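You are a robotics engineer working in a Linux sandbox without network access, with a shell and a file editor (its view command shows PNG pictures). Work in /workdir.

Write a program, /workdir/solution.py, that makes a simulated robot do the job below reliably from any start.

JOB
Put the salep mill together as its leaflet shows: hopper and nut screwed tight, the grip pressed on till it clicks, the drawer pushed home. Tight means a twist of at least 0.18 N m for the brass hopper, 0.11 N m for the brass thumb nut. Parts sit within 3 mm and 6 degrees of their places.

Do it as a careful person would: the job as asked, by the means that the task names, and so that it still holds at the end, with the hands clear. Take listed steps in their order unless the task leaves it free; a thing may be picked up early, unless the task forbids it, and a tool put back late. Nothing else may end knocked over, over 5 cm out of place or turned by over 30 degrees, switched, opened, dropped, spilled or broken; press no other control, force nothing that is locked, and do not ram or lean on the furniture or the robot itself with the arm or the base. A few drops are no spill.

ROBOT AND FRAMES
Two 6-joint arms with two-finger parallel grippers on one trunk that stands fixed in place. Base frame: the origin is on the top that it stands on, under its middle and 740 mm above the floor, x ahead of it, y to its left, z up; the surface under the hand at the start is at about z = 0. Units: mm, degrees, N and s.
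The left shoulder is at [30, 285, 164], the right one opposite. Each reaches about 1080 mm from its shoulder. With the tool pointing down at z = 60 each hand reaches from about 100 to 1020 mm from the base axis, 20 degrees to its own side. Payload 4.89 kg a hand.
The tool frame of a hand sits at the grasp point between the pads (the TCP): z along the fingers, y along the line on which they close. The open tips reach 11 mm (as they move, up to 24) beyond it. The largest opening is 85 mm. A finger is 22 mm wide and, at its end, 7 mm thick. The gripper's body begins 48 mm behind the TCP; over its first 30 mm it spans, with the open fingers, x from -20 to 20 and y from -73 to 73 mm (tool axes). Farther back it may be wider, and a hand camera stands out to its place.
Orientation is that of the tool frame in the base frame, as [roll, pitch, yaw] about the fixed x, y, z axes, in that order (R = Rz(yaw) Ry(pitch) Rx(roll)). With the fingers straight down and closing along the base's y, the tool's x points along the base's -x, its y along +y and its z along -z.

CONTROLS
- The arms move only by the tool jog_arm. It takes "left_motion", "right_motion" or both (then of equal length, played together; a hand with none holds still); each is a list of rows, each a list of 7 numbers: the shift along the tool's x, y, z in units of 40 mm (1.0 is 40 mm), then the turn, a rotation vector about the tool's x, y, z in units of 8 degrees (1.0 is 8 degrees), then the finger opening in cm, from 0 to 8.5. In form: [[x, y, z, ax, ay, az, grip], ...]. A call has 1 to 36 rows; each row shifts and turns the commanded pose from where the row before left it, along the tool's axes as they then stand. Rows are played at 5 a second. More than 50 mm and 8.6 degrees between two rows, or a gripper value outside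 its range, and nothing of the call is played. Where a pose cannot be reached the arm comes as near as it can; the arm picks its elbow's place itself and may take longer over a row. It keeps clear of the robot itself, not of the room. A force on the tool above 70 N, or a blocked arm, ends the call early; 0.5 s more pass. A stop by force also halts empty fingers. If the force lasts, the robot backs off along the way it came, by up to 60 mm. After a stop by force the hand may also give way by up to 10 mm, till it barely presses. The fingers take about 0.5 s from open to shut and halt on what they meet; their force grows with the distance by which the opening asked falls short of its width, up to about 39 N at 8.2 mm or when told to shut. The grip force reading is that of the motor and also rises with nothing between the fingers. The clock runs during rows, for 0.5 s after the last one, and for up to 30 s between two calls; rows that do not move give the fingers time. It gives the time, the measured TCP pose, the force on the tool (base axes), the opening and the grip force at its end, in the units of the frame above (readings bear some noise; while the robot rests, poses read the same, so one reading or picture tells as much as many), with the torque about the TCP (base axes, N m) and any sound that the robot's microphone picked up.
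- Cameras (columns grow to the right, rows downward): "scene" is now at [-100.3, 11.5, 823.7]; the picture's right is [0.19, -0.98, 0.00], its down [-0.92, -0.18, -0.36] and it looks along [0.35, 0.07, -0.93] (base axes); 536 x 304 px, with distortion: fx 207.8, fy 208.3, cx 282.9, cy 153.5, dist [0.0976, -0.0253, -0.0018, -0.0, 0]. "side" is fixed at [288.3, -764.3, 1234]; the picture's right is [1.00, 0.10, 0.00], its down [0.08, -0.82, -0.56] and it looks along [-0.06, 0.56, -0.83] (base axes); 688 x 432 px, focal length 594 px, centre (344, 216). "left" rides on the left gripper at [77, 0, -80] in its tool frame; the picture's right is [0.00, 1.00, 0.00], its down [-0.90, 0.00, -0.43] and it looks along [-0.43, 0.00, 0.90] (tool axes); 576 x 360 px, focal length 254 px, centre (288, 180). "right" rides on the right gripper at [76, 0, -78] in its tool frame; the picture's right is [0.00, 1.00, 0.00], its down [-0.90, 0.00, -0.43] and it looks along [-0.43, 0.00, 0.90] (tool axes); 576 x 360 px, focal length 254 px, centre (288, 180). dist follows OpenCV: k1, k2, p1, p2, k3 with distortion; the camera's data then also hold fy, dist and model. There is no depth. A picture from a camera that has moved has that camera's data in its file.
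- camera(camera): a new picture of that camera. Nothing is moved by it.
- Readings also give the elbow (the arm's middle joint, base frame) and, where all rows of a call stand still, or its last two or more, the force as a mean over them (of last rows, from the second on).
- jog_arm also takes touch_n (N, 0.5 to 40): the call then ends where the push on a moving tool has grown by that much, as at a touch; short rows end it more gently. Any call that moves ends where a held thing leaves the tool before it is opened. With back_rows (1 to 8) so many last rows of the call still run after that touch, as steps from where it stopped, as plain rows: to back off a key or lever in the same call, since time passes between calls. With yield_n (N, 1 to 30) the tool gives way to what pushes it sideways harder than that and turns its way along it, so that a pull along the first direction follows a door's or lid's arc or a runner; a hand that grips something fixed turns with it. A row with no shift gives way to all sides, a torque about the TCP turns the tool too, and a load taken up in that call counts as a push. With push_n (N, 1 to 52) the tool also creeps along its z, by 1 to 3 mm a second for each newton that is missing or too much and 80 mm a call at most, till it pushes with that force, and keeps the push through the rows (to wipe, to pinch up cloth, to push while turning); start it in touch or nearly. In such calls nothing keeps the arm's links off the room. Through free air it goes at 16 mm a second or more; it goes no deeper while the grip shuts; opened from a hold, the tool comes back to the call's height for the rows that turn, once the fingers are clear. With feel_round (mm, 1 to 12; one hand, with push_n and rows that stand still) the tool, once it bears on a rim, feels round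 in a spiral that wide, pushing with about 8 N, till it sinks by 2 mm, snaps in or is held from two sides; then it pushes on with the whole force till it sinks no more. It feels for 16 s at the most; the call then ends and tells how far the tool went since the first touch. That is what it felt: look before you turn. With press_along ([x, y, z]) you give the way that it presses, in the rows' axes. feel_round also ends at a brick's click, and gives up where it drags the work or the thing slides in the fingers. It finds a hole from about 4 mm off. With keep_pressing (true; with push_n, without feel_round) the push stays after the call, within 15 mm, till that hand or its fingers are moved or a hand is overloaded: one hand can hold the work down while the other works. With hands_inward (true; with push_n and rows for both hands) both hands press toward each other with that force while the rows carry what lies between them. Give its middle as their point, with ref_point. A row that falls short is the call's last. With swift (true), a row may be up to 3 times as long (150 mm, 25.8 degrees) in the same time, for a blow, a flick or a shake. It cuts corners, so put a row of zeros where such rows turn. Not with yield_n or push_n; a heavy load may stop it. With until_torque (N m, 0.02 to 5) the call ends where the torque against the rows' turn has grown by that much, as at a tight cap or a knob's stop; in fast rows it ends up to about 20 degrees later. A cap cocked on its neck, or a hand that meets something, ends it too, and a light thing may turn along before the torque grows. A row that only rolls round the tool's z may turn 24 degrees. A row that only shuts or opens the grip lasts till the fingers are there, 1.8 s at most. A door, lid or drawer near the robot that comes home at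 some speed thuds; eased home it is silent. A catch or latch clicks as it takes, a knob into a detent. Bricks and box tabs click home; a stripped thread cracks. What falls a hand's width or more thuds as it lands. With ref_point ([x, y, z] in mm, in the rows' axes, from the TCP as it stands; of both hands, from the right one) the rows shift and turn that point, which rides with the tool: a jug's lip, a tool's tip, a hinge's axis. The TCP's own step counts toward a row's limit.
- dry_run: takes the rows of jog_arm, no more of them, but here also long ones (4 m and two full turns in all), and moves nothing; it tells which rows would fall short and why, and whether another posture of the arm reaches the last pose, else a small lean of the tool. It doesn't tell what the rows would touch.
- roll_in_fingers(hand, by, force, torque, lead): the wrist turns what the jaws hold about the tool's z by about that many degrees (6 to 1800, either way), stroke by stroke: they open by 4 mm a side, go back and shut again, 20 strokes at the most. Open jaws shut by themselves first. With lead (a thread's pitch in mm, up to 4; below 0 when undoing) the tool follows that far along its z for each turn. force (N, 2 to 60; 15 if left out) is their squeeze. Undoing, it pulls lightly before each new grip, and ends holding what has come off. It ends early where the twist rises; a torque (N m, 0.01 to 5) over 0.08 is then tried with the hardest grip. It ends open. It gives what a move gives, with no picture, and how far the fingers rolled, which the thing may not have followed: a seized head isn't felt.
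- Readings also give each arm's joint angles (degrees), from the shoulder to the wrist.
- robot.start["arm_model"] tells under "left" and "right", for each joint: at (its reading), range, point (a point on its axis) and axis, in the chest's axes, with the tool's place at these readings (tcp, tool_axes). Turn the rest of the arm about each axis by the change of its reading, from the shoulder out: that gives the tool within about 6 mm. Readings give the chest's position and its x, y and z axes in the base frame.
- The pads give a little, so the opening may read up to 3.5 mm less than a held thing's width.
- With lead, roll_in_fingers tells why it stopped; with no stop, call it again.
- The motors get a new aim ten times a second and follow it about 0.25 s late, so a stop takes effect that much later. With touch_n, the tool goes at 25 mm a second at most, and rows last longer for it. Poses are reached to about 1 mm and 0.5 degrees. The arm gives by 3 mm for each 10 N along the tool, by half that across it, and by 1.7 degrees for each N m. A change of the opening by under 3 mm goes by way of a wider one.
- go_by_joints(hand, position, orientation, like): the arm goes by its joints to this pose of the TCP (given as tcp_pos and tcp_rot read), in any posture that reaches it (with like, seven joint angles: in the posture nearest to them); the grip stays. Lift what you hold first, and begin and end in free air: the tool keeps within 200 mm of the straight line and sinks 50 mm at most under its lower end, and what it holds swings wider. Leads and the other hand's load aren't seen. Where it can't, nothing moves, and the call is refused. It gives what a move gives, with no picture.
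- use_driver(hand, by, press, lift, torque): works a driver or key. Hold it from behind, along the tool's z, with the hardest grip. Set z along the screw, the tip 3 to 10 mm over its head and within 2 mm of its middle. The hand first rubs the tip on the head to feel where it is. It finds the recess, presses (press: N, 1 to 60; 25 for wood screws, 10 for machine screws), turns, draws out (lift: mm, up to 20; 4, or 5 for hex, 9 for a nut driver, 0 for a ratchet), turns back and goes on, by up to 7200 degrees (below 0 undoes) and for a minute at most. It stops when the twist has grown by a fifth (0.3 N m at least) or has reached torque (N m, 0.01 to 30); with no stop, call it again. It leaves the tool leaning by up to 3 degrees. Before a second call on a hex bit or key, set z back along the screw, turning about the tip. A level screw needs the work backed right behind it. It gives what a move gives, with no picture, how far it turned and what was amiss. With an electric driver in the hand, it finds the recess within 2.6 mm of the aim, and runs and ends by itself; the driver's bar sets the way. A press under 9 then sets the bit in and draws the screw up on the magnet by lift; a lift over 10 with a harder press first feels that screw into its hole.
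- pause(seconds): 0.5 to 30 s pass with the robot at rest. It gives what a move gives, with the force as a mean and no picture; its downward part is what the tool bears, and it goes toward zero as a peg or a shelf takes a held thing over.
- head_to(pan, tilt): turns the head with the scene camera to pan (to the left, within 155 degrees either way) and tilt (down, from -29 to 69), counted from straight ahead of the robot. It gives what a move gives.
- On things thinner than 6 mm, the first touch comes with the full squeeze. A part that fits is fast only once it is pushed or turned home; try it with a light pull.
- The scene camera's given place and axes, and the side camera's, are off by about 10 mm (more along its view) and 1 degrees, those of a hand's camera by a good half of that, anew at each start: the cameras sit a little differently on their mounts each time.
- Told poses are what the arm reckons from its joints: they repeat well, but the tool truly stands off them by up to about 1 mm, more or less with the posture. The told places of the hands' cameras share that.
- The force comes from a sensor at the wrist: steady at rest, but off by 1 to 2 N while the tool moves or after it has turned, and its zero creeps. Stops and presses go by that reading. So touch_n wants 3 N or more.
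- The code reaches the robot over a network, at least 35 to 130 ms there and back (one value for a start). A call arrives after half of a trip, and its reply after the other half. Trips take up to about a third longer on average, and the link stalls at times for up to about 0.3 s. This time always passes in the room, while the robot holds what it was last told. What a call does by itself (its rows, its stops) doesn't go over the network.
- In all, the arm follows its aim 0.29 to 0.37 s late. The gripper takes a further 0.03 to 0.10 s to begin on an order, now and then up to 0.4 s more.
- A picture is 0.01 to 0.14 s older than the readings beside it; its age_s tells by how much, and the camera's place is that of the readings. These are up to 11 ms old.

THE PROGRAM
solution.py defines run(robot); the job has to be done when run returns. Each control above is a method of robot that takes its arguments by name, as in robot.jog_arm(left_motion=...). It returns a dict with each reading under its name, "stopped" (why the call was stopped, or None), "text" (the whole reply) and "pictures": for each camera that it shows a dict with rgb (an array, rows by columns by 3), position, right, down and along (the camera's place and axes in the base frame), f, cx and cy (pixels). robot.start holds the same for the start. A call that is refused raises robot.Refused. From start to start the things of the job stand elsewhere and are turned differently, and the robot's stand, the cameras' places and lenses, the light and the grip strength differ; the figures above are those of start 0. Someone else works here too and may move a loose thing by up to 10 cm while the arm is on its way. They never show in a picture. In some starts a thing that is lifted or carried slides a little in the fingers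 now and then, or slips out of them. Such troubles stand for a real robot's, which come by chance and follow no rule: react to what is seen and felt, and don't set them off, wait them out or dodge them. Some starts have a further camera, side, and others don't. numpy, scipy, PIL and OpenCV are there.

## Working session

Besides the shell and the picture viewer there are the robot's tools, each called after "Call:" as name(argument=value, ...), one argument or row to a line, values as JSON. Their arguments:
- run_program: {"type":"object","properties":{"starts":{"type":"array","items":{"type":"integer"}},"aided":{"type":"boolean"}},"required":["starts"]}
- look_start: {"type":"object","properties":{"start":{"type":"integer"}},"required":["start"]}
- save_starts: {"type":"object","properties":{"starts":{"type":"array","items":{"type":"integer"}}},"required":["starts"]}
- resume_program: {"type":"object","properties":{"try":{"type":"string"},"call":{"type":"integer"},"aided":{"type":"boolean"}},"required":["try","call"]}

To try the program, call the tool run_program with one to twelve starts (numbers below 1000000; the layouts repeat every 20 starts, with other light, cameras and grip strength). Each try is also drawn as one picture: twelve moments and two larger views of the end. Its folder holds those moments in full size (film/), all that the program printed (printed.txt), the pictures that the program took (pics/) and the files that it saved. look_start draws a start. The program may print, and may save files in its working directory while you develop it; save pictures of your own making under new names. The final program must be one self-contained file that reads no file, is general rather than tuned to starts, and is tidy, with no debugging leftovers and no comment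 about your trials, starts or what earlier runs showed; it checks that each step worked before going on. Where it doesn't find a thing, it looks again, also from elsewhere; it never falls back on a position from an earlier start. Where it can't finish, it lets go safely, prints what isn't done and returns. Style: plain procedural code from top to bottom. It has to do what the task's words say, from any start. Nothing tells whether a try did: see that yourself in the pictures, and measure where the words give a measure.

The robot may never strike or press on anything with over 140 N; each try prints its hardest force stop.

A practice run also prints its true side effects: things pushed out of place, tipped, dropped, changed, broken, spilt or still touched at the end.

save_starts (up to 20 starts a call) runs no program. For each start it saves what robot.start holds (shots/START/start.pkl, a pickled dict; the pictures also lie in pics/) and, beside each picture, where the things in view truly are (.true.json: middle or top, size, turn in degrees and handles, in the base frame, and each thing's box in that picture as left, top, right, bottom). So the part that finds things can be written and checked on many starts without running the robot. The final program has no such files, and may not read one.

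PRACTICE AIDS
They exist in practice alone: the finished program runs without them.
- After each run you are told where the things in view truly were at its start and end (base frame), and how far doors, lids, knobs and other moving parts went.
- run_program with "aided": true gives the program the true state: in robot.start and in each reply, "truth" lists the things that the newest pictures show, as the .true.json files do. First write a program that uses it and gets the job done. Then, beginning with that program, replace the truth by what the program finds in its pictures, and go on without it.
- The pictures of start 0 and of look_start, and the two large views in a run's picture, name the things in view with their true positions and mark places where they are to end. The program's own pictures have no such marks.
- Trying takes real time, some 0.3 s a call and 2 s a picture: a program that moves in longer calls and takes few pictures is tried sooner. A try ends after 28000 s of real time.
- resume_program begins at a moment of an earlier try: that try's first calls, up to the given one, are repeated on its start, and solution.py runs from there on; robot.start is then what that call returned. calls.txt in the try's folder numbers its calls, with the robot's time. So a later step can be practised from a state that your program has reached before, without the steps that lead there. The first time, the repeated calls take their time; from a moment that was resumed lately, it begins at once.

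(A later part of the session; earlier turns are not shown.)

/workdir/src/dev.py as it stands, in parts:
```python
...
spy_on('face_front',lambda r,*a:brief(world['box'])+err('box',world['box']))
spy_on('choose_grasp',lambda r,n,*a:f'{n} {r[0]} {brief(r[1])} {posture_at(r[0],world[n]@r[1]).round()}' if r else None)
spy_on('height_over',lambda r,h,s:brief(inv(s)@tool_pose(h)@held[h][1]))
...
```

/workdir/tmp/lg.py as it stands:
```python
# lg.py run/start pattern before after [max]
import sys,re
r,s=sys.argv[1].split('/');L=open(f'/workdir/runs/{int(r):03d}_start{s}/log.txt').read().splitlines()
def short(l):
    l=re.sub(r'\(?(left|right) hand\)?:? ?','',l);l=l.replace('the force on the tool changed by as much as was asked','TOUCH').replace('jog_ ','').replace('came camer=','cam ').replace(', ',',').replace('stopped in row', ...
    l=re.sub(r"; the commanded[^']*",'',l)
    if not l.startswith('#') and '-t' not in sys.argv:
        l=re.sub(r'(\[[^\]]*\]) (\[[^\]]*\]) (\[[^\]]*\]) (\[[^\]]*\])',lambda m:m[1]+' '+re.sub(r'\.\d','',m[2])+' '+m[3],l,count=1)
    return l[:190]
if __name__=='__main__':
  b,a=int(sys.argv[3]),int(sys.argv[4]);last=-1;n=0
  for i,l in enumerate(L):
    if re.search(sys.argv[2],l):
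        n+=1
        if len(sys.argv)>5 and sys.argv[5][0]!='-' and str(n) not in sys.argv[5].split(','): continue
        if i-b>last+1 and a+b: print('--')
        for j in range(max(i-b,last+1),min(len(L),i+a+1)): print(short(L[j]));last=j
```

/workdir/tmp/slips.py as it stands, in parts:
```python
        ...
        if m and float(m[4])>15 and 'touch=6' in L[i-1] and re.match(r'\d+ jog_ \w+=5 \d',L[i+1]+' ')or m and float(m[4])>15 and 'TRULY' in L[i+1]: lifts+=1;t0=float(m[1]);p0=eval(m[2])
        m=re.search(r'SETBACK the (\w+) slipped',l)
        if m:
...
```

Call:
run_program(
  starts=[125,135,136,138,139,142,144],
  aided=true,
)

```text
start 125: the program ran to its end; ended at 1712 s after 620 calls; force stops 0; side effects: mill nut is still touched; mill nut was dropped, not set down; mill crank was dropped, not set down; mill burr was dropped, not set down; picture: runs/023_start125/film.png
truly, at the start (base frame, mm): mill box middle [314.0, 93.0, 40.0], turned -91.0 degrees; powder drawer middle [381.0, 389.0, 27.0], turned 130.0 degrees; burr spindle middle [201.0, 257.0, 53.0], turned 6.0 degrees; ring burr middle [398.0, 224.0, 20.0], turned -116.0 degrees; hopper cover middle [379.0, -69.0, 21.0], turned 61.0 degrees; mill crank middle [232.0, -112.0, 19.0], turned 57.0 degrees; brass hopper middle [196.0, 163.0, 28.0], turned -92.0 degrees; brass thumb nut middle [535.0, -157.0, 10.0], turned -11.0 degrees; wooden grip middle [355.0, -211.0, 26.0], turned 55.0 degrees; crank board middle [378.0, -122.0, 16.0], turned -90.0 degrees; mill leaflet middle [620.0, 93.0, 133.0], turned -90.0 degrees; burr board middle [342.0, 323.0, 16.0], turned -90.0 degrees
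truly, at the end (base frame, mm): mill box middle [314.0, 94.0, 40.0], turned -94.0 degrees; powder drawer middle [300.0, 96.0, 39.0], turned -94.0 degrees; burr spindle middle [315.0, 95.0, 112.0], turned -68.0 degrees; ring burr middle [314.0, 94.0, 80.0], turned -94.0 degrees; hopper cover middle [315.0, 96.0, 130.0], turned 78.0 degrees; mill crank middle [300.0, 130.0, 152.0], turned 112.0 degrees; brass hopper middle [314.0, 94.0, 98.0], turned -132.0 degrees; brass thumb nut middle [315.0, 104.0, 177.0], turned -107.0 degrees; wooden grip middle [355.0, -211.0, 26.0], turned 55.0 degrees; burr board middle [342.0, 323.0, 16.0], turned -90.0 degrees; crank board middle [378.0, -122.0, 16.0], turned -90.0 degrees; mill leaflet middle [620.0, 93.0, 133.0], turned -90.0 degrees
Setback: the ring slipped out of the fingers.
Setback: the crank slipped out of the fingers.
Setback: the nut slipped out of the fingers.
Setback: the nut slipped out of the fingers.
Setback: the nut did not go home in its seat.
Setback: the nut did not go home in its seat.
Setback: the nut did not go home in its seat.
Setback: the nut did not go home in its seat.
Setback: the nut did not go home in its seat.
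Setback: the nut did not go home in its seat.
Setback: the nut did not go home in its seat.
Setback: the nut did not go home in its seat.
Setback: the nut did not go home in its seat.
Setback: the nut did not go home in its seat.
Setback: the nut did not go home in its seat.
Setback: the nut did not go home in its seat.
Setback: the nut slipped out of the fingers.
Setback: the nut did not go home in its seat.
e "solution.py", line 892, in move
    stopped, rows = call("jog_arm", **{hand + "_motion": rows[:36]}, **options), rows[36:]
                    ~~~~^^^^^^^^^^^^^^^^^^^^^^^^^^^^^^^^^^^^^^^^^^^^^^^^^^^^^^^
  File "solution.py", line 1950, in call
    return _call(control,**kw)
  File "solution.py", line 852, in call
    link["readings"] = getattr(link["robot"], control)(**arguments)
                       ~~~~~~~~~~~~~~~~~~~~~~~~~~~~~~~^^^^^^^^^^^^^
  File "solution.py", line 1875, in f
    if self.n>CAP: raise RuntimeError('CAP')
                   ^^^^^^^^^^^^^^^^^^^^^^^^^
RuntimeError: CAP

start 135: the program ran to its end; ended at 1511 s after 495 calls; force stops 0; side effects: mill spindle was dropped, not set down; mill nut was dropped, not set down; mill drawer was dropped, not set down; mill lid was dropped, not set down; picture: runs/023_start135/film.png
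truly, at the start (base frame, mm): mill box middle [223.0, 1.0, 40.0], turned -81.0 degrees; powder drawer middle [371.0, 339.0, 22.0], turned 177.0 degrees; burr spindle middle [280.0, 336.0, 53.0], turned 27.0 degrees; ring burr middle [337.0, 182.0, 20.0], turned 85.0 degrees; hopper cover middle [229.0, -162.0, 21.0], turned 179.0 degrees; mill crank middle [132.0, -180.0, 13.0], turned 27.0 degrees; brass hopper middle [168.0, 139.0, 33.0], turned -140.0 degrees; brass thumb nut middle [269.0, -309.0, 20.0], turned -117.0 degrees; wooden grip middle [366.0, 57.0, 16.0], turned -99.0 degrees; mill leaflet middle [570.0, -7.0, 133.0], turned -90.0 degrees; crank board middle [313.0, -249.0, 16.0], turned -90.0 degrees
truly, at the end (base frame, mm): mill box middle [237.0, 1.0, 40.0], turned -83.0 degrees; powder drawer middle [223.0, 0.0, 39.0], turned -83.0 degrees; burr spindle middle [238.0, 1.0, 112.0], turned -32.0 degrees; ring burr middle [238.0, 1.0, 80.0], turned 98.0 degrees; hopper cover middle [238.0, 1.0, 130.0], turned 118.0 degrees; mill crank middle [242.0, -35.0, 155.0], turned -83.0 degrees; brass hopper middle [237.0, 1.0, 98.0], turned 148.0 degrees; brass thumb nut middle [238.0, 0.0, 163.0], turned -24.0 degrees; wooden grip middle [247.0, -71.0, 168.0], turned -123.0 degrees
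Setback: the drawer slipped out of the fingers.
Setback: the spindle slipped out of the fingers.
Setback: the cover slipped out of the fingers.
Setback: the nut slipped out of the fingers.
Setback: the nut slipped out of the fingers.
Setback: the right hand can't reach its place.
The mill is put together.

start 136: the program ran to its end; ended at 1554 s after 507 calls; force stops 0; side effects: none; picture: runs/023_start136/film.png
truly, at the start (base frame, mm): mill box middle [245.0, 42.0, 40.0], turned 10.0 degrees; powder drawer middle [199.0, 295.0, 27.0], turned -129.0 degrees; burr spindle middle [400.0, 412.0, 53.0], turned -90.0 degrees; ring burr middle [417.0, 323.0, 20.0], turned 164.0 degrees; hopper cover middle [419.0, -91.0, 21.0], turned 37.0 degrees; mill crank middle [484.0, 14.0, 13.0], turned 93.0 degrees; brass hopper middle [434.0, 179.0, 34.0], turned 136.0 degrees; brass thumb nut middle [439.0, -168.0, 20.0], turned -119.0 degrees; wooden grip middle [163.0, -144.0, 12.0], turned -78.0 degrees; mill leaflet middle [625.0, 38.0, 133.0], turned -89.0 degrees; crank board middle [378.0, -172.0, 16.0], turned -90.0 degrees; burr board middle [331.0, 271.0, 16.0], turned -76.0 degrees
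truly, at the end (base frame, mm): mill box middle [244.0, 44.0, 40.0], turned 10.0 degrees; powder drawer middle [245.0, 30.0, 39.0], turned 9.0 degrees; burr spindle middle [244.0, 44.0, 112.0], turned 123.0 degrees; ring burr middle [244.0, 45.0, 80.0], turned 10.0 degrees; hopper cover middle [244.0, 44.0, 130.0], turned 101.0 degrees; mill crank middle [279.0, 51.0, 155.0], turned 11.0 degrees; brass hopper middle [244.0, 44.0, 98.0], turned -79.0 degrees; brass thumb nut middle [244.0, 44.0, 163.0], turned 90.0 degrees; wooden grip middle [315.0, 57.0, 168.0], turned 145.0 degrees; burr board middle [331.0, 271.0, 16.0], turned -75.0 degrees
Setback: the drawer slipped out of the fingers.
Setback: the drawer slipped out of the fingers.
Setback: the ring slipped out of the fingers.
Setback: the hopper slipped out of the fingers.
Setback: the hopper slipped out of the fingers.
Setback: the grip slipped out of the fingers.
Setback: the grip is not where it was.
Setback: the crank has turned.
Setback: the crank has turned.
Setback: the crank has turned.
The mill is put together.

start 138: the program ran to its end; ended at 1133 s after 335 calls; force stops 0; side effects: none; picture: runs/023_start138/film.png
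truly, at the start (base frame, mm): mill box middle [338.0, 86.0, 40.0], turned -89.0 degrees; powder drawer middle [253.0, 341.0, 27.0], turned 142.0 degrees; burr spindle middle [195.0, 50.0, 53.0], turned -133.0 degrees; ring burr middle [382.0, 335.0, 20.0], turned -175.0 degrees; hopper cover middle [469.0, 88.0, 11.0], turned 93.0 degrees; mill crank middle [252.0, -112.0, 23.0], turned 114.0 degrees; brass hopper middle [358.0, 211.0, 38.0], turned 163.0 degrees; brass thumb nut middle [424.0, -260.0, 10.0], turned 103.0 degrees; wooden grip middle [484.0, -263.0, 16.0], turned 128.0 degrees; mill leaflet middle [620.0, 93.0, 133.0], turned -90.0 degrees; crank board middle [349.0, -111.0, 16.0], turned -89.0 degrees; burr board middle [362.0, 306.0, 16.0], turned -96.0 degrees
truly, at the end (base frame, mm): mill box middle [345.0, 102.0, 40.0], turned -101.0 degrees; powder drawer middle [143.0, 29.0, 17.0], turned 60.0 degrees; burr spindle middle [321.0, -298.0, 10.0], turned -116.0 degrees; ring burr middle [382.0, 335.0, 20.0], turned -175.0 degrees; hopper cover middle [469.0, 88.0, 11.0], turned 93.0 degrees; mill crank middle [252.0, -112.0, 23.0], turned 114.0 degrees; brass hopper middle [358.0, 211.0, 38.0], turned 163.0 degrees; brass thumb nut middle [424.0, -260.0, 10.0], turned 103.0 degrees; wooden grip middle [484.0, -263.0, 16.0], turned 128.0 degrees; burr board middle [362.0, 306.0, 16.0], turned -96.0 degrees; purple t-shirt middle [317.0, -645.0, 29.0], its own corners (two of the hem, then the upper outer ends) [[338.0, -596.0, 2.0], [332.0, -662.0, 1.0], [336.0, -728.0, 1.0], [280.0, -579.0, 1.0]], the middle of its top edge [306.0, -697.0, 24.0], 20% lying open
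Setback: the drawer slipped out of the fingers.
Setback: the drawer sits askew in the fingers.
Setback: the drawer sits askew in the fingers.
Setback: the drawer sits askew in the fingers.
Setback: the left hand met something on its way.
Setback: the drawer sits askew in the fingers.
Setback: the drawer sits askew in the fingers.
Setback: the left hand met something on its way.
Setback: the drawer sits askew in the fingers.
Setback: the drawer sits askew in the fingers.
Setback: the left hand met something on its way.
Setback: the drawer sits askew in the fingers.
Setback: the drawer sits askew in the fingers.
Setback: the left hand met something on its way.
Setback: the drawer sits askew in the fingers.
Setback: the drawer sits askew in the fingers.
Setback: the left hand met something on its way.
Setback: the drawer sits askew in the fingers.
Setback: the drawer sits askew in the fingers.
Setback: the left hand met something on its way.
Setback: the drawer sits askew in the fingers.
Setback: the drawer sits askew in the fingers.
Setback: the left hand met something on its way.
Setback: the drawer sits askew in the fingers.
Setback: the drawer sits askew in the fingers.
Setback: the left hand met something on its way.
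Setback: the drawer sits askew in the fingers.
Setback: the drawer sits askew in the fingers.
Setback: the left hand met something on its way.
Setback: the drawer sits askew in the fingers.
Setback: the left hand met something on its way.
Setback: the left hand met something on its way.
Setback: the left hand met something on its way.
Setback: the left hand met something on its way.
Setback: the left hand met something on its way.
Setback: the left hand met something on its way.
Setback: the left hand met something on its way.
Setback: the left hand met something on its way.
Setback: the left hand met something on its way.
Setback: the left hand met something on its way.
Setback: the left hand met something on its way.
Setback: the left hand met something on its way.
Setback: the left hand met something on its way.
Setback: the left hand met something on its way.
Setback: the left hand met something on its way.
Setback: the left hand met something on its way.
Not done: slide the drawer in; push the drawer home; stand the spindle in the box; seat the ring burr; set the hopper on; screw the hopper tight; put the cover on; put the crank on; set the nut on; screw the nut tight; press the grip on; see that the drawer is still home.

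start 139: the program ran to its end; ended at 1423 s after 505 calls; force stops 0; side effects: none; picture: runs/023_start139/film.png
truly, at the start (base frame, mm): mill box middle [284.0, -18.0, 40.0], turned -16.0 degrees; powder drawer middle [247.0, 163.0, 27.0], turned -180.0 degrees; burr spindle middle [424.0, 10.0, 53.0], turned -1.0 degrees; ring burr middle [469.0, 321.0, 16.0], turned -23.0 degrees; hopper cover middle [199.0, -231.0, 11.0], turned -3.0 degrees; mill crank middle [484.0, -366.0, 13.0], turned -63.0 degrees; brass hopper middle [325.0, 352.0, 28.0], turned 132.0 degrees; brass thumb nut middle [468.0, -86.0, 10.0], turned 20.0 degrees; wooden grip middle [424.0, -277.0, 26.0], turned 101.0 degrees; mill leaflet middle [620.0, -7.0, 133.0], turned -90.0 degrees; burr board middle [378.0, 208.0, 16.0], turned -90.0 degrees; crank board middle [378.0, -222.0, 16.0], turned -90.0 degrees
truly, at the end (base frame, mm): mill box middle [282.0, -19.0, 40.0], turned -17.0 degrees; powder drawer middle [279.0, -32.0, 39.0], turned -17.0 degrees; burr spindle middle [283.0, -19.0, 112.0], turned 96.0 degrees; ring burr middle [282.0, -20.0, 80.0], turned -17.0 degrees; hopper cover middle [282.0, -19.0, 130.0], turned -9.0 degrees; mill crank middle [318.0, -28.0, 155.0], turned -15.0 degrees; brass hopper middle [282.0, -19.0, 98.0], turned 107.0 degrees; brass thumb nut middle [284.0, -19.0, 163.0], turned 85.0 degrees; wooden grip middle [353.0, -38.0, 168.0], turned 176.0 degrees
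Setback: the spindle did not go home in its seat.
Setback: the spindle did not go home in its seat.
Setback: the spindle did not go home in its seat.
Setback: the hopper slipped out of the fingers.
Setback: the crank slipped out of the fingers.
Setback: the nut slipped out of the fingers.
Setback: the nut has moved.
The mill is put together.

start 142: the program ran to its end; ended at 1119 s after 348 calls; force stops 0; side effects: none; picture: runs/023_start142/film.png
truly, at the start (base frame, mm): mill box middle [229.0, -7.0, 40.0], turned -32.0 degrees; powder drawer middle [339.0, 303.0, 27.0], turned 66.0 degrees; burr spindle middle [224.0, 248.0, 53.0], turned 66.0 degrees; ring burr middle [538.0, 270.0, 10.0], turned 103.0 degrees; hopper cover middle [417.0, -158.0, 21.0], turned 145.0 degrees; mill crank middle [386.0, -56.0, 13.0], turned -112.0 degrees; brass hopper middle [298.0, 188.0, 38.0], turned 47.0 degrees; brass thumb nut middle [222.0, -214.0, 10.0], turned -6.0 degrees; wooden grip middle [363.0, 64.0, 16.0], turned -174.0 degrees; mill leaflet middle [628.0, -20.0, 133.0], turned -91.0 degrees; burr board middle [376.0, 210.0, 16.0], turned -91.0 degrees; crank board middle [370.0, -226.0, 16.0], turned -88.0 degrees
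truly, at the end (base frame, mm): mill box middle [228.0, -6.0, 40.0], turned -32.0 degrees; powder drawer middle [220.0, -18.0, 39.0], turned -32.0 degrees; burr spindle middle [228.0, -6.0, 112.0], turned 19.0 degrees; ring burr middle [229.0, -6.0, 80.0], turned -30.0 degrees; hopper cover middle [229.0, -7.0, 130.0], turned -5.0 degrees; mill crank middle [259.0, -25.0, 155.0], turned -32.0 degrees; brass hopper middle [228.0, -6.0, 98.0], turned -5.0 degrees; brass thumb nut middle [228.0, -6.0, 163.0], turned -17.0 degrees; wooden grip middle [289.0, -44.0, 169.0], turned 137.0 degrees
Setback: the cover slipped out of the fingers.
Setback: the crank slipped out of the fingers.
Setback: the right hand met something on its way.
The mill is put together.

start 144: the simulator could not run this start; take another
```

```bash
cd /workdir && S='s/left_/L/; s/right/R/; s/touch=//; s/choose_grasp/CG/; s/SETBACK the/!!/; s/out of the fingers//; s/something on its way//'; python tmp/lg.py 23/138 "INJECT drawer" 0 50 1 | grep -v " cam " | sed "$S" | cut -c1-135; echo; grep -c . runs/023_start144/log.txt; cat runs/023_start144/printed.txt; tail -3 runs/023_start144/log.txt | cut -c1-150; ls -la --time-style=full-iso runs/023_start144/log.txt
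```

```text
--
# INJECT drawer 2 5
78 L=10 250.8 [265.5,357.2,78.5] [-179,12,51] [-0.2,0.8,-0.3] 0.0 29.3 
# !! drawer slipped  
79 L=4 252.4 [265.2,357.2,156.9] [-179,12,51] [-0.6,0.3,-0.4] 0.0 28.9 
80 L=21 257.6 [247.1,334.8,219.6] [179,0,-149] [-0.5,2.2,2.7] 60.4 0.1 
# spot drawer [247.5,335.0,10.0] y141.5 t0.0 0.70 ERR [-0.9,0.0,-0.0] true y142.0 t0 
82 L=9 262.4 [274.9,329.7,150.2] [-180,0,149] [-0.1,1.0,2.1] 60.4 0.0 
84 L=14 266.4 [239.1,317.5,153.2] [-179,25,-120] [0.0,2.1,4.0] 60.4 0.0 
# spot drawer [247.8,335.0,10.0] y141.6 t0.0 0.57 ERR [-0.7,0.0,0.0] true y142.0 t0 (12s)
# CG drawer left [-0.0,-28.0,33.6] y-90.0 t168.0 [  29.   98.  136.   11.   -5. -157.] 
86 L=27 285.5 [265.6,356.8,152.1] [179,12,51] [-0.6,0.5,0.0] 67.6 0.0 
# follow drawer [0.6] d3.5 [248.8,336.8,12.8] y141.5 t0.7 ERR [0.5,1.7,2.8] true y142.0 t0 
# follow ring [0.51] d1.3 [381.8,334.6,10.0] y-174.3 t0.0 ERR [-0.2,-0.4,0.0] true y-175.0 t0 
88 L=7 288.7 [266.6,358.8,84.2] [-179,11,51] [-0.1,0.1,0.2] 67.2 0.0 
# follow drawer [0.56] d1.6 [249.0,336.6,11.2] y141.6 t0.1 ERR [0.6,1.7,1.3] true y142.0 t0 
90 L=10 6 292.6 [266.5,358.9,45.1] [179,11,51] [-0.4,0.6,-0.2] 67.2 0.0 
91 L=3 294.1 [266.5,358.9,45.4] [180,11,51] [-0.7,0.0,2.7] 58.0 37.5 
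92 L=5 295.8 [266.0,358.7,89.8] [180,11,51] [0.1,0.5,-1.5] 58.0 37.3 
# load drawer [0.6,0.63] [-0.2,-0.1,0.8] [-0.1,-0.1,0.1]  ERR [0.8,1.3,1.2] true y142.0 t0
94 L=4 297.7 [267.0,358.2,164.2] [179,11,51] [3.5,0.0,-4.9] 58.0 37.6 ['the left upper arm leant on something,up to 10 N']
95 L=17 301.8 [214.8,128.0,166.3] [-179,11,168] [0.0,1.5,1.4] 58.0 37.7 ['the left upper arm leant on something,up to 5 N']
# !! drawer sits askew in the fingers 
# load drawer [0.2,0.22] [0.0,0.0,0.0] [0.0,-0.0,0.0]  ERR [3.9,-1.1,9.5] true y-102.0 t27
97 L=15 307.8 [419.0,456.1,405.1] [145,-0,-175] [-0.1,-0.2,2.4] 58.0 37.8 
98 R=21 312.7 [343.8,101.3,259.2] [180,-0,-120] [-0.6,3.2,-1.7] 60.0 0.1 
# spot box [345.4,102.1,-0.0] y-101.2 t0.0 0.69 ERR [0.4,0.1,-0.0] true y-101.0 t0 
100 R=21 318.2 [418.1,-456.2,405.4] [-144,0,175] [-0.9,3.0,-1.1] 60.0 0.1 
101 L=15 322.0 [216.2,127.8,164.8] [179,11,168] [-0.1,1.1,1.4] 58.0 37.7 
# !! drawer sits askew in the fingers 
# load drawer [0.23,0.22] [0.0,0.0,0.0] [0.0,-0.0,0.0]  ERR [4.4,-0.9,12.1] true y-101.0 t31
103 L=2 324.2 [216.1,128.0,165.9] [-179,12,168] [-0.2,1.2,1.5] 58.0 37.7 
# !! drawer sits askew in the fingers 
# load drawer [0.23,0.22] [0.0,0.0,0.0] [0.0,-0.0,0.0]  ERR [4.4,-0.9,12.4] true y-101.0 t31
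105 L=15 329.2 [419.4,456.1,405.4] [145,0,-175] [-0.7,0.1,2.8] 58.0 38.5 
106 R=21 334.1 [344.6,101.9,260.3] [-179,0,-120] [0.4,3.0,-1.6] 60.0 0.0 
# spot box [345.6,102.3,0.0] y-101.2 t0.0 0.69 ERR [0.6,0.3,0.0] true y-101.0 t0 
108 R=21 342.6 [418.2,-456.7,404.7] [-145,0,175] [-0.4,3.2,-1.0] 60.0 0.0 
109 L=20 347.4 [354.9,-71.0,165.3] [-179,11,135] [-0.6,1.0,0.9] 58.0 37.9 
110 L=5 349.1 [356.4,-71.2,114.2] [-179,11,135] [-0.3,0.5,1.1] 58.0 37.9 
111 L=10 6 351.6 [356.7,-71.7,82.1] [-179,11,135] [0.2,0.6,-0.1] 58.0 38.2 ['ST 9 TOUCH']

331
Setback: the hopper slipped out of the fingers.
Setback: the drawer slipped out of the fingers.
Setback: the left hand met something on its way.
Setback: the spindle is not where it was.
249 came camer=left 1067.6       view 92
250 jog_ left_=13 1071.0 [280.0, 259.8, 300.3] [-180.0, -0.4, -59.8] [-2.0, 2.2, -0.5] [-0.24, -0.22, 0.04] 59.7 0.0 
251 came camer=left 1071.0       view 93
-rw-r--r-- 1 agent agent 28899 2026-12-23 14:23:55.603269576 +0000 runs/023_start144/log.txt
```

```bash
cd /workdir && S='s/left_/L/; s/right/R/; s/touch=//; s/choose_grasp/CG/; s/SETBACK the/!!/; s/out of the fingers//; s/something on its way//'; python tmp/lg.py 23/125 "SETBACK the nut did" 16 0 1 | sed "$S" | cut -c1-150;  python tmp/lg.py 23/125 "INJECT|(spot|load|grasp) (nut|crank)|sight_part crank" 0 0 | sed "$S" | cut -c1-120 | head -30; python tmp/lg.py 23/139 "SETBACK the spindle did" 16 0 1 | sed "$S" | cut -c1-150
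```

```text
--
312 cam R 791.8       view 91
# load nut [0.62,0.66] [0.1,0.1,0.0] [0.1,0.0,0.0]  ERR [-0.8,-0.3,2.3] true y-22.0 t179
# follow box [0.76] d0.4 [313.7,94.5,0.0] y-94.1 t0.0 ERR [-0.3,0.5,0.0] true y-94.0 t0 
313 R=5 6 793.9 [313.8,95.2,196.8] [-180,0,-94] [-0.1,0.3,1.3] 25.9 30.3 
314 cam R 793.9       view 92
# load nut [0.65,0.67] [0.1,-0.0,0.0] [0.2,0.0,0.0]  ERR [-0.3,-0.1,2.9] true y-22.0 t179
# follow box [0.74] d0.2 [313.7,94.3,-0.0] y-94.1 t0.0 ERR [-0.3,0.3,-0.0] true y-94.0 t0 
# sight_box [313.6,94.4,0.0] y-94.1 t0.1 0.62 
315 R=2 795.5 [313.8,94.3,196.8] [179,0,-94] [-0.2,0.4,-0.5] 25.9 30.4 
316 R=9 5 797.1 [314.0,94.7,196.2] [179,0,-94] [0.5,-0.6,0.4] 25.9 31.2 ['ST 5 TOUCH']
# height_over [0.5,-0.1,16.0] y0.0 t0.1 
317 R=5 push_=8 798.9 [314.6,94.8,195.9] [180,0,-94] [-0.4,-1.3,9.1] 25.9 31.1 
# height_over [0.7,-0.7,15.7] y0.0 t0.3 
318 R=5 push_=8 feel_=3 815.8 [314.9,92.3,196.1] [179,0,-95] [0.8,0.7,6.2] 25.9 30.8 ['the right tool went since the first touch: [0.1,-2.2,0.0]']
319 R=5 push_=8 817.6 [314.9,92.1,196.0] [-180,0,-94] [0.0,0.5,9.6] 25.9 30.9 
# height_over [-1.9,-1.2,15.8] y-0.3 t0.5 
# !! nut did not go home in its seat 
# spot crank [213.7,-140.1,2.3] y56.8 t7.9 0.57 ERR [-0.4,-0.4,0.5] true y57.0 t8 (6s)
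# spot nut [535.1,-156.0,0.0] y-0.3 t0.0 0.42 ERR [0.1,1.0,0.3] true y-11.0 t0 (4s)
# spot nut [534.8,-155.6,1.7] y158.1 t3.7 0.66 ERR [-0.3,0.7,1.9] true y-11.0 t0 (4s)
# INJECT ring 3 6
# CG crank R [-1.0,0.0,26.0] y180.0 t180.0 [ 34. 149.  90.  -8.   2.  22.] 
# load crank [0.75,0.75] [-0.1,-0.0,-0.1] [-0.1,-0.1,0.2]  ERR [-0.3,0.1,0.3] true y57.0 t8
# INJECT crank 4 7
# spot crank [219.1,-155.6,1.0] y72.1 t11.4 0.63 ERR [0.4,-0.8,-1.7] true y72.0 t13 
# spot crank [218.9,-155.5,2.3] y72.4 t10.8 0.59 ERR [0.2,-1.1,0.4] true y72.0 t13 (9s)
# CG crank left [28.0,0.0,29.2] y-0.0 t180.0 [-65. 461. 105.  -1.  11. -44.] 
# load crank [0.62,0.62] [-0.3,0.7,0.0] [-0.2,0.1,-0.1]  ERR [-0.1,-0.3,-0.3] true y72.0 t13
# load crank [0.61,0.62] [-0.0,0.2,0.0] [0.1,0.1,-0.2]  ERR [0.1,-0.2,-0.1] true y116.0 t1
# load crank [0.63,0.64] [0.0,-0.1,-0.0] [0.2,0.1,0.1]  ERR [0.3,-0.7,-0.3] true y116.0 t0
# sight_part crank [-0.3,-0.2,142.9] y-151.5 t0.5 0.48 
# sight_part crank [0.5,0.1,142.1] y-151.7 t0.3 0.46 
# CG nut R [0.0,0.0,28.2] y30.0 t180.0 [ 15. 426. 106.  -0.   0.  -7.] (4s)
# load nut [0.76,0.78] [0.1,-0.0,-0.0] [-0.2,-0.1,0.0]  ERR [-0.5,0.8,0.5] true y-11.0 t1
# INJECT nut 6 7
# spot nut [533.1,-156.4,-0.0] y-0.4 t0.0 0.45 ERR [-0.9,0.6,0.2] true y-17.0 t0 
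# spot nut [534.0,-157.1,-0.0] y120.7 t0.0 0.68 ERR [-0.0,-0.1,0.2] true y-17.0 t0 
# CG nut R [0.0,0.0,28.2] y75.0 t180.0 [ 15. 425. 106.  -0.  -0.   1.] 
# load nut [0.75,0.77] [0.3,0.2,0.1] [-0.2,-0.1,0.0]  ERR [0.1,0.9,-0.4] true y-17.0 t0
# INJECT nut 5 11
# spot nut [444.6,123.9,16.7] y-81.2 t147.4 0.61 ERR [-0.1,1.4,-1.9] true y-18.0 t148 
# spot nut [444.5,132.0,3.7] y-93.2 t30.0 0.58 ERR [-0.8,-1.1,2.6] true y-18.0 t148 
# CG nut R [0.0,0.0,28.2] y180.0 t180.0 [ 34. 452.  41. -19.  23.  49.] 
# load nut [0.56,0.6] [0.0,0.1,0.0] [-0.1,0.2,0.0]  ERR [-0.5,-1.1,2.6] true y-18.0 t148
# load nut [0.62,0.66] [0.1,0.1,0.0] [0.1,0.0,0.0]  ERR [-0.8,-0.3,2.3] true y-22.0 t179
# load nut [0.65,0.67] [0.1,-0.0,0.0] [0.2,0.0,0.0]  ERR [-0.3,-0.1,2.9] true y-22.0 t179
# load nut [0.68,0.67] [-0.0,-0.1,0.0] [0.1,-0.0,0.0]  ERR [-0.8,0.8,2.7] true y-150.0 t179
--
# follow box [0.76] d0.6 [283.8,-17.7,-0.0] y-16.6 t0.0 ERR [-0.2,0.3,-0.0] true y-16.0 t0 
90 L=3 242.5 [285.2,-19.1,216.7] [179,1,133] [-0.1,-1.5,-1.5] 9.2 22.0 
91 L=10 6 245.2 [285.4,-19.2,178.0] [-179,1,133] [0.6,0.4,1.4] 9.2 22.0 
92 cam left 245.2       view 30
# load spindle [0.59,0.63] [-0.1,0.0,0.0] [0.1,-0.1,0.0]  ERR [-0.8,0.7,4.6] true y-46.0 t0
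# follow box [0.76] d0.3 [284.0,-17.6,-0.0] y-16.7 t0.0 ERR [0.0,0.4,-0.0] true y-16.0 t0 
# sight_box [284.1,-17.6,-0.1] y-16.7 t0.0 0.65 
93 L=2 246.9 [284.4,-19.0,177.8] [-179,0,133] [0.6,0.9,2.1] 9.2 21.5 
94 L=2 248.1 [285.6,-18.9,177.8] [-179,0,133] [-0.1,1.0,5.0] 9.2 21.4 
95 L=13 5 249.3 [285.8,-19.4,177.8] [-179,0,133] [0.2,-0.3,0.7] 9.2 22.1 ['ST 4 TOUCH']
# height_over [0.4,-0.0,15.9] y-0.1 t0.2 
96 L=5 push_=8 251.1 [286.2,-19.2,177.8] [-179,0,133] [-0.2,0.0,7.6] 9.2 22.2 
# height_over [0.5,0.4,15.9] y-0.1 t0.2 
97 L=5 push_=8 feel_=3 268.0 [288.4,-18.7,177.9] [-179,0,132] [-1.1,-1.0,5.3] 9.2 21.4 ['the left tool went since the first touch: [2.3,0.7,0.0]']
98 L=5 push_=8 269.7 [289.5,-19.1,177.8] [-179,0,133] [-0.9,-0.5,6.8] 9.2 22.0 
# height_over [2.9,2.1,15.9] y0.1 t0.4 
# !! spindle did not go home in its seat 
```

```bash
cd /workdir && grep -c "leant" runs/0[12]*/log.txt | grep -v ":0"; grep -h "leant" runs/0[12]*/log.txt | cut -c1-230 | head -20; S='s/left_/L/; s/right/R/; s/touch=//; s/choose_grasp/CG/; s/SETBACK the/!!/; s/out of the fingers//; s/something on its way//'; python tmp/lg.py 23/144 "INJECT|SETBACK|TRULY|spot (spindle|drawer|hopper)|STEP|follow spindle|choose_grasp" 0 0 | sed "$S" | cut -c1-135 | tail -48
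```

```text
runs/019_start51/log.txt:1
runs/022_start120/log.txt:1
runs/023_start138/log.txt:2
54 jog_ left_=19 163.8 [143.3, 60.4, 178.0] [179.7, -24.2, -90.3] [3.3, 8.8, 2.1] [-1.0, 0.49, -0.18] 3.8 38.7 ['the left upper arm leant on something, up to 10 N']
59 jog_ left_=5 234.6 [200.2, 241.4, 174.3] [175.6, 17.2, 26.4] [1.6, -2.7, -4.0] [-0.07, -0.21, 0.18] 57.9 24.1 ['the left upper arm leant on something, up to 4 N']
94 jog_ left_=4 297.7 [267.0, 358.2, 164.2] [179.4, 11.0, 51.8] [3.5, 0.0, -4.9] [0.14, -0.43, 0.15] 58.0 37.6 ['the left upper arm leant on something, up to 10 N']
95 jog_ left_=17 301.8 [214.8, 128.0, 166.3] [-179.7, 11.3, 168.4] [0.0, 1.5, 1.4] [-0.46, 0.09, -0.07] 58.0 37.7 ['the left upper arm leant on something, up to 5 N']
# spot spindle [283.3,146.9,10.0] y-0.7 t0.0 0.50 ERR [0.3,-0.1,-0.0] true y1.0 t0 (5s)
# STEP slide_drawer_in call 74 t 313.7
# CG hopper left [0.0,0.0,51.6] y-45.0 t180.0 [-37. 382. 130.  -0.  -0.  -3.] (9s)
# INJECT hopper 5 9
# !! hopper slipped  
# spot hopper [408.2,189.2,-0.0] y-0.0 t0.0 0.47 ERR [-0.9,0.2,-0.5] true y161.0 t0 
# spot hopper [408.2,188.9,-0.0] y-82.6 t0.0 0.56 ERR [-0.8,-0.1,-0.5] true y161.0 t0 (3s)
# CG drawer left [-0.0,-32.0,31.7] y90.0 t142.0 [-27. 118. 123.  13.  23. -59.] 
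# INJECT drawer 11 16
# TRULY MOVED burr spindle [283.0,147.0,63.0] 1.0 [336.0,167.0,32.0] -42.0 79
# TRULY MOVED brass hopper [409.0,189.0,28.0] 161.0 [417.0,190.0,28.0] 161.0 0
# !! drawer slipped  
# spot drawer [263.9,100.2,29.9] y-155.7 t95.4 0.41 ERR [2.6,-1.5,-3.8] true y-153.0 t155 (6s)
# spot drawer [238.8,93.9,17.9] y26.6 t25.6 0.32 ERR [0.5,-0.4,0.0] true y-153.0 t155 (11s)
# spot drawer [238.2,93.6,18.8] y22.7 t23.2 0.29 ERR [-1.0,-0.9,1.5] true y-153.0 t155 (12s)
# spot drawer [238.6,93.7,18.0] y26.6 t25.6 0.39 ERR [0.4,-0.5,0.2] true y-153.0 t155 (9s)
# CG drawer left [-8.0,42.8,39.5] y180.0 t180.0 [-25. 273. 154.  22. -13.  47.] 
# !! met  
# spot drawer [257.2,77.9,71.8] y-62.8 t88.5 0.40 ERR [-9.2,-17.0,32.2] true y-150.0 t157 (7s)
# spot drawer [240.8,94.5,17.6] y30.0 t20.5 0.31 ERR [-0.2,-0.4,1.1] true y-150.0 t157 (15s)
# spot drawer [252.3,94.3,44.0] y-151.4 t164.6 0.41 ERR [0.8,-0.5,-4.5] true y-150.0 t157 (13s)
# spot drawer [240.6,93.2,16.7] y29.8 t23.0 0.36 ERR [0.1,-0.7,0.2] true y-150.0 t157 (11s)
# spot drawer [241.3,93.6,16.0] y29.2 t19.0 0.33 ERR [-0.2,-0.9,-0.0] true y-150.0 t157 (29s)
# spot drawer [254.3,94.7,47.1] y-149.8 t157.0 0.39 ERR [0.8,-1.1,-0.8] true y-150.0 t157 (13s)
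# TRULY MOVED powder drawer [251.0,87.0,31.0] -150.0 [257.0,88.0,22.0] -150.0 174
# spot drawer [251.9,95.9,43.4] y-149.7 t172.4 0.58 ERR [0.2,2.4,3.8] true y-150.0 t174 
# spot drawer [252.5,94.5,39.3] y-149.0 t174.6 0.55 ERR [0.3,0.4,-0.3] true y-150.0 t174 (8s)
# CG drawer left [0.0,26.0,14.2] y90.0 t0.0 [-40. 245. 110.   3.   4. -19.] 
# CG spindle R [-5.1,-8.9,79.1] y-120.0 t142.0 [ 55. 354.  54. -38.   3.   4.] (18s)
# !! spindle is not where it was {'spindle': [0.12,0.15,0.23,0.18]}
# spot spindle [288.5,147.9,17.7] y5.9 t86.1 0.44 ERR [2.4,-0.7,-10.7] true y-39.0 t79 
# spot spindle [285.6,147.8,20.9] y-22.0 t87.3 0.28 ERR [-0.3,-1.1,-8.6] true y-39.0 t79 
# spot spindle [285.8,148.8,22.6] y-45.1 t89.3 0.27 ERR [0.3,-1.0,-8.7] true y-39.0 t79 (6s)
# spot spindle [286.0,146.8,24.1] y-157.4 t90.0 0.28 ERR [-0.3,-0.9,-7.9] true y-39.0 t79 
# spot spindle [284.2,150.4,24.6] y-145.0 t91.0 0.27 ERR [-1.0,-0.9,-8.3] true y-39.0 t79 (4s)
# spot spindle [285.7,147.9,20.8] y-5.7 t86.6 0.30 ERR [-0.3,-0.8,-8.1] true y-39.0 t79 (3s)
# spot spindle [285.6,147.8,20.8] y-38.8 t86.7 0.28 ERR [-0.4,-0.9,-8.1] true y-39.0 t79 (7s)
# spot spindle [285.5,148.2,21.5] y42.2 t86.9 0.32 ERR [-0.5,-0.7,-7.6] true y-39.0 t79 (3s)
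# spot spindle [286.8,148.3,22.9] y-26.5 t78.1 0.53 ERR [-0.5,0.2,1.8] true y-39.0 t79 (7s)
# spot spindle [285.0,149.2,24.1] y20.0 t90.0 0.30 ERR [-0.5,-0.9,-7.9] true y-39.0 t79 
# spot spindle [285.7,146.4,25.9] y-75.0 t90.9 0.30 ERR [-0.6,-1.1,-6.9] true y-39.0 t79 (6s)
# spot spindle [287.1,148.6,21.3] y-2.8 t82.6 0.31 ERR [-0.1,2.0,-3.9] true y-39.0 t79 
# spot spindle [286.7,147.8,24.7] y-32.5 t80.5 0.52 ERR [-0.4,0.4,1.4] true y-39.0 t79 (38s)
# spot spindle [306.5,155.9,10.0] y-1.6 t0.0 0.14 ERR [-29.5,-10.1,31.0] true y-39.0 t79 
# spot spindle [286.7,147.8,24.7] y-32.5 t80.5 0.52 ERR [-0.4,0.4,1.4] true y-39.0 t79 (38s)
# spot spindle [285.2,147.8,21.0] y-13.4 t86.6 0.30 ERR [-0.8,-1.0,-7.8] true y-39.0 t79 (3s)
# spot spindle [286.7,147.5,25.5] y65.7 t81.6 0.51 ERR [-0.4,0.4,1.2] true y-39.0 t79 (125s)
# spot spindle [359.2,171.1,9.7] y4.7 t2.9 0.23 ERR [21.2,3.3,30.6] true y-39.0 t79 
```

```bash
cd /workdir && cat tmp/pics.py; python tmp/lg.py 23/125 "spot nut" 1 0 | grep -v "^--" | cut -c1-110 | tail -32
```

```text
# pics.py run/start:name:i,j[:rad] ...  raw + overlay crops
exec(open('/workdir/tmp/show.py').read())
ims=[];L=[];SZ=int(os.environ.get('SZ',250))
for a in sys.argv[1:]:
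    rs,n,ii,*rad=a.split(':');V=load(int(rs.split('/')[0]),rs.split('/')[1])
    for i in map(int,ii.split(',')):
        v=V[i];setup(v);w=V[min(i+1,len(V)-1)];W=w['world']
        if v['held'] and v['held'][0][0]==n: P=v['tool']@(w['held'] or v['held'])[0][1]
        elif n in w['mill']: P=W['box']@w['mill'][n]
        else: P=W.get(n,world.get(n))
        if 'T' in rad or P is None: P=shift(*v['truth'][NAMES[n]]['centre'])@shift(*-THINGS[n]['middle'])
        r=[float(x) for x in rad if x.isdigit()]
        ims+=[crop(v,n,P,SZ,not('T' in rad or 'R' in rad),rad=r[0] if r else None)];L+=[f'{rs} {i}']
montage(ims,1000//SZ,labels=L)
# spot grip [354.9,-210.7,10.0] y0.6 t0.0 0.71 ERR [-0.1,0.3,0.3] true y55.0 t0 
# spot nut [535.1,-156.0,0.0] y-0.3 t0.0 0.42 ERR [0.1,1.0,0.3] true y-11.0 t0 (4s)
38 cam left 102.0       view 15
# spot nut [534.8,-155.6,1.7] y158.1 t3.7 0.66 ERR [-0.3,0.7,1.9] true y-11.0 t0 (4s)
275 cam right 704.8       view 78
# spot nut [533.1,-156.4,-0.0] y-0.4 t0.0 0.45 ERR [-0.9,0.6,0.2] true y-17.0 t0 
280 cam left 720.7       view 80
# spot nut [534.0,-157.1,-0.0] y120.7 t0.0 0.68 ERR [-0.0,-0.1,0.2] true y-17.0 t0 
296 cam left 758.4       view 85
# spot nut [444.6,123.9,16.7] y-81.2 t147.4 0.61 ERR [-0.1,1.4,-1.9] true y-18.0 t148 
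300 cam left 765.8       view 87
# spot nut [444.5,132.0,3.7] y-93.2 t30.0 0.58 ERR [-0.8,-1.1,2.6] true y-18.0 t148 
365 cam right 931.8       view 98
# spot nut [325.4,-129.9,10.0] y-0.0 t0.0 0.77 ERR [1.4,0.1,0.3] true y-117.0 t180 
371 cam right 950.1       view 100
# spot nut [324.6,-130.2,12.9] y-129.0 t2.5 0.62 ERR [0.2,0.0,3.1] true y-117.0 t180 (3s)
447 cam left 1232.5       view 115
# spot nut [415.6,350.0,10.0] y-0.1 t0.0 0.72 ERR [0.6,0.0,0.3] true y-42.0 t180 
451 cam left 1240.8       view 117
# spot nut [415.5,350.1,12.0] y-140.0 t1.4 0.70 ERR [0.2,0.1,2.2] true y-42.0 t180 
513 cam left 1412.9       view 128
# spot nut [340.1,335.0,10.0] y0.3 t0.0 0.73 ERR [0.1,0.0,0.3] true y-44.0 t180 
517 cam left 1421.6       view 130
# spot nut [339.5,334.0,12.1] y89.5 t5.8 0.59 ERR [0.1,-0.1,2.3] true y-44.0 t180 
577 cam left 1602.0       view 142
# spot nut [350.8,353.8,27.7] y-50.5 t136.0 0.47 ERR [-1.2,1.7,-2.7] true y41.0 t90 
581 cam left 1611.8       view 144
# spot nut [345.4,361.0,14.2] y-120.5 t21.3 0.37 ERR [-0.7,-0.2,0.8] true y41.0 t90 
# spot nut [352.9,351.4,28.3] y-40.5 t131.2 0.40 ERR [-0.1,-0.7,-1.5] true y41.0 t90 
585 cam left 1623.9       view 146
# spot nut [347.3,359.2,13.9] y150.7 t5.5 0.44 ERR [-0.7,0.2,1.1] true y41.0 t90 
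```

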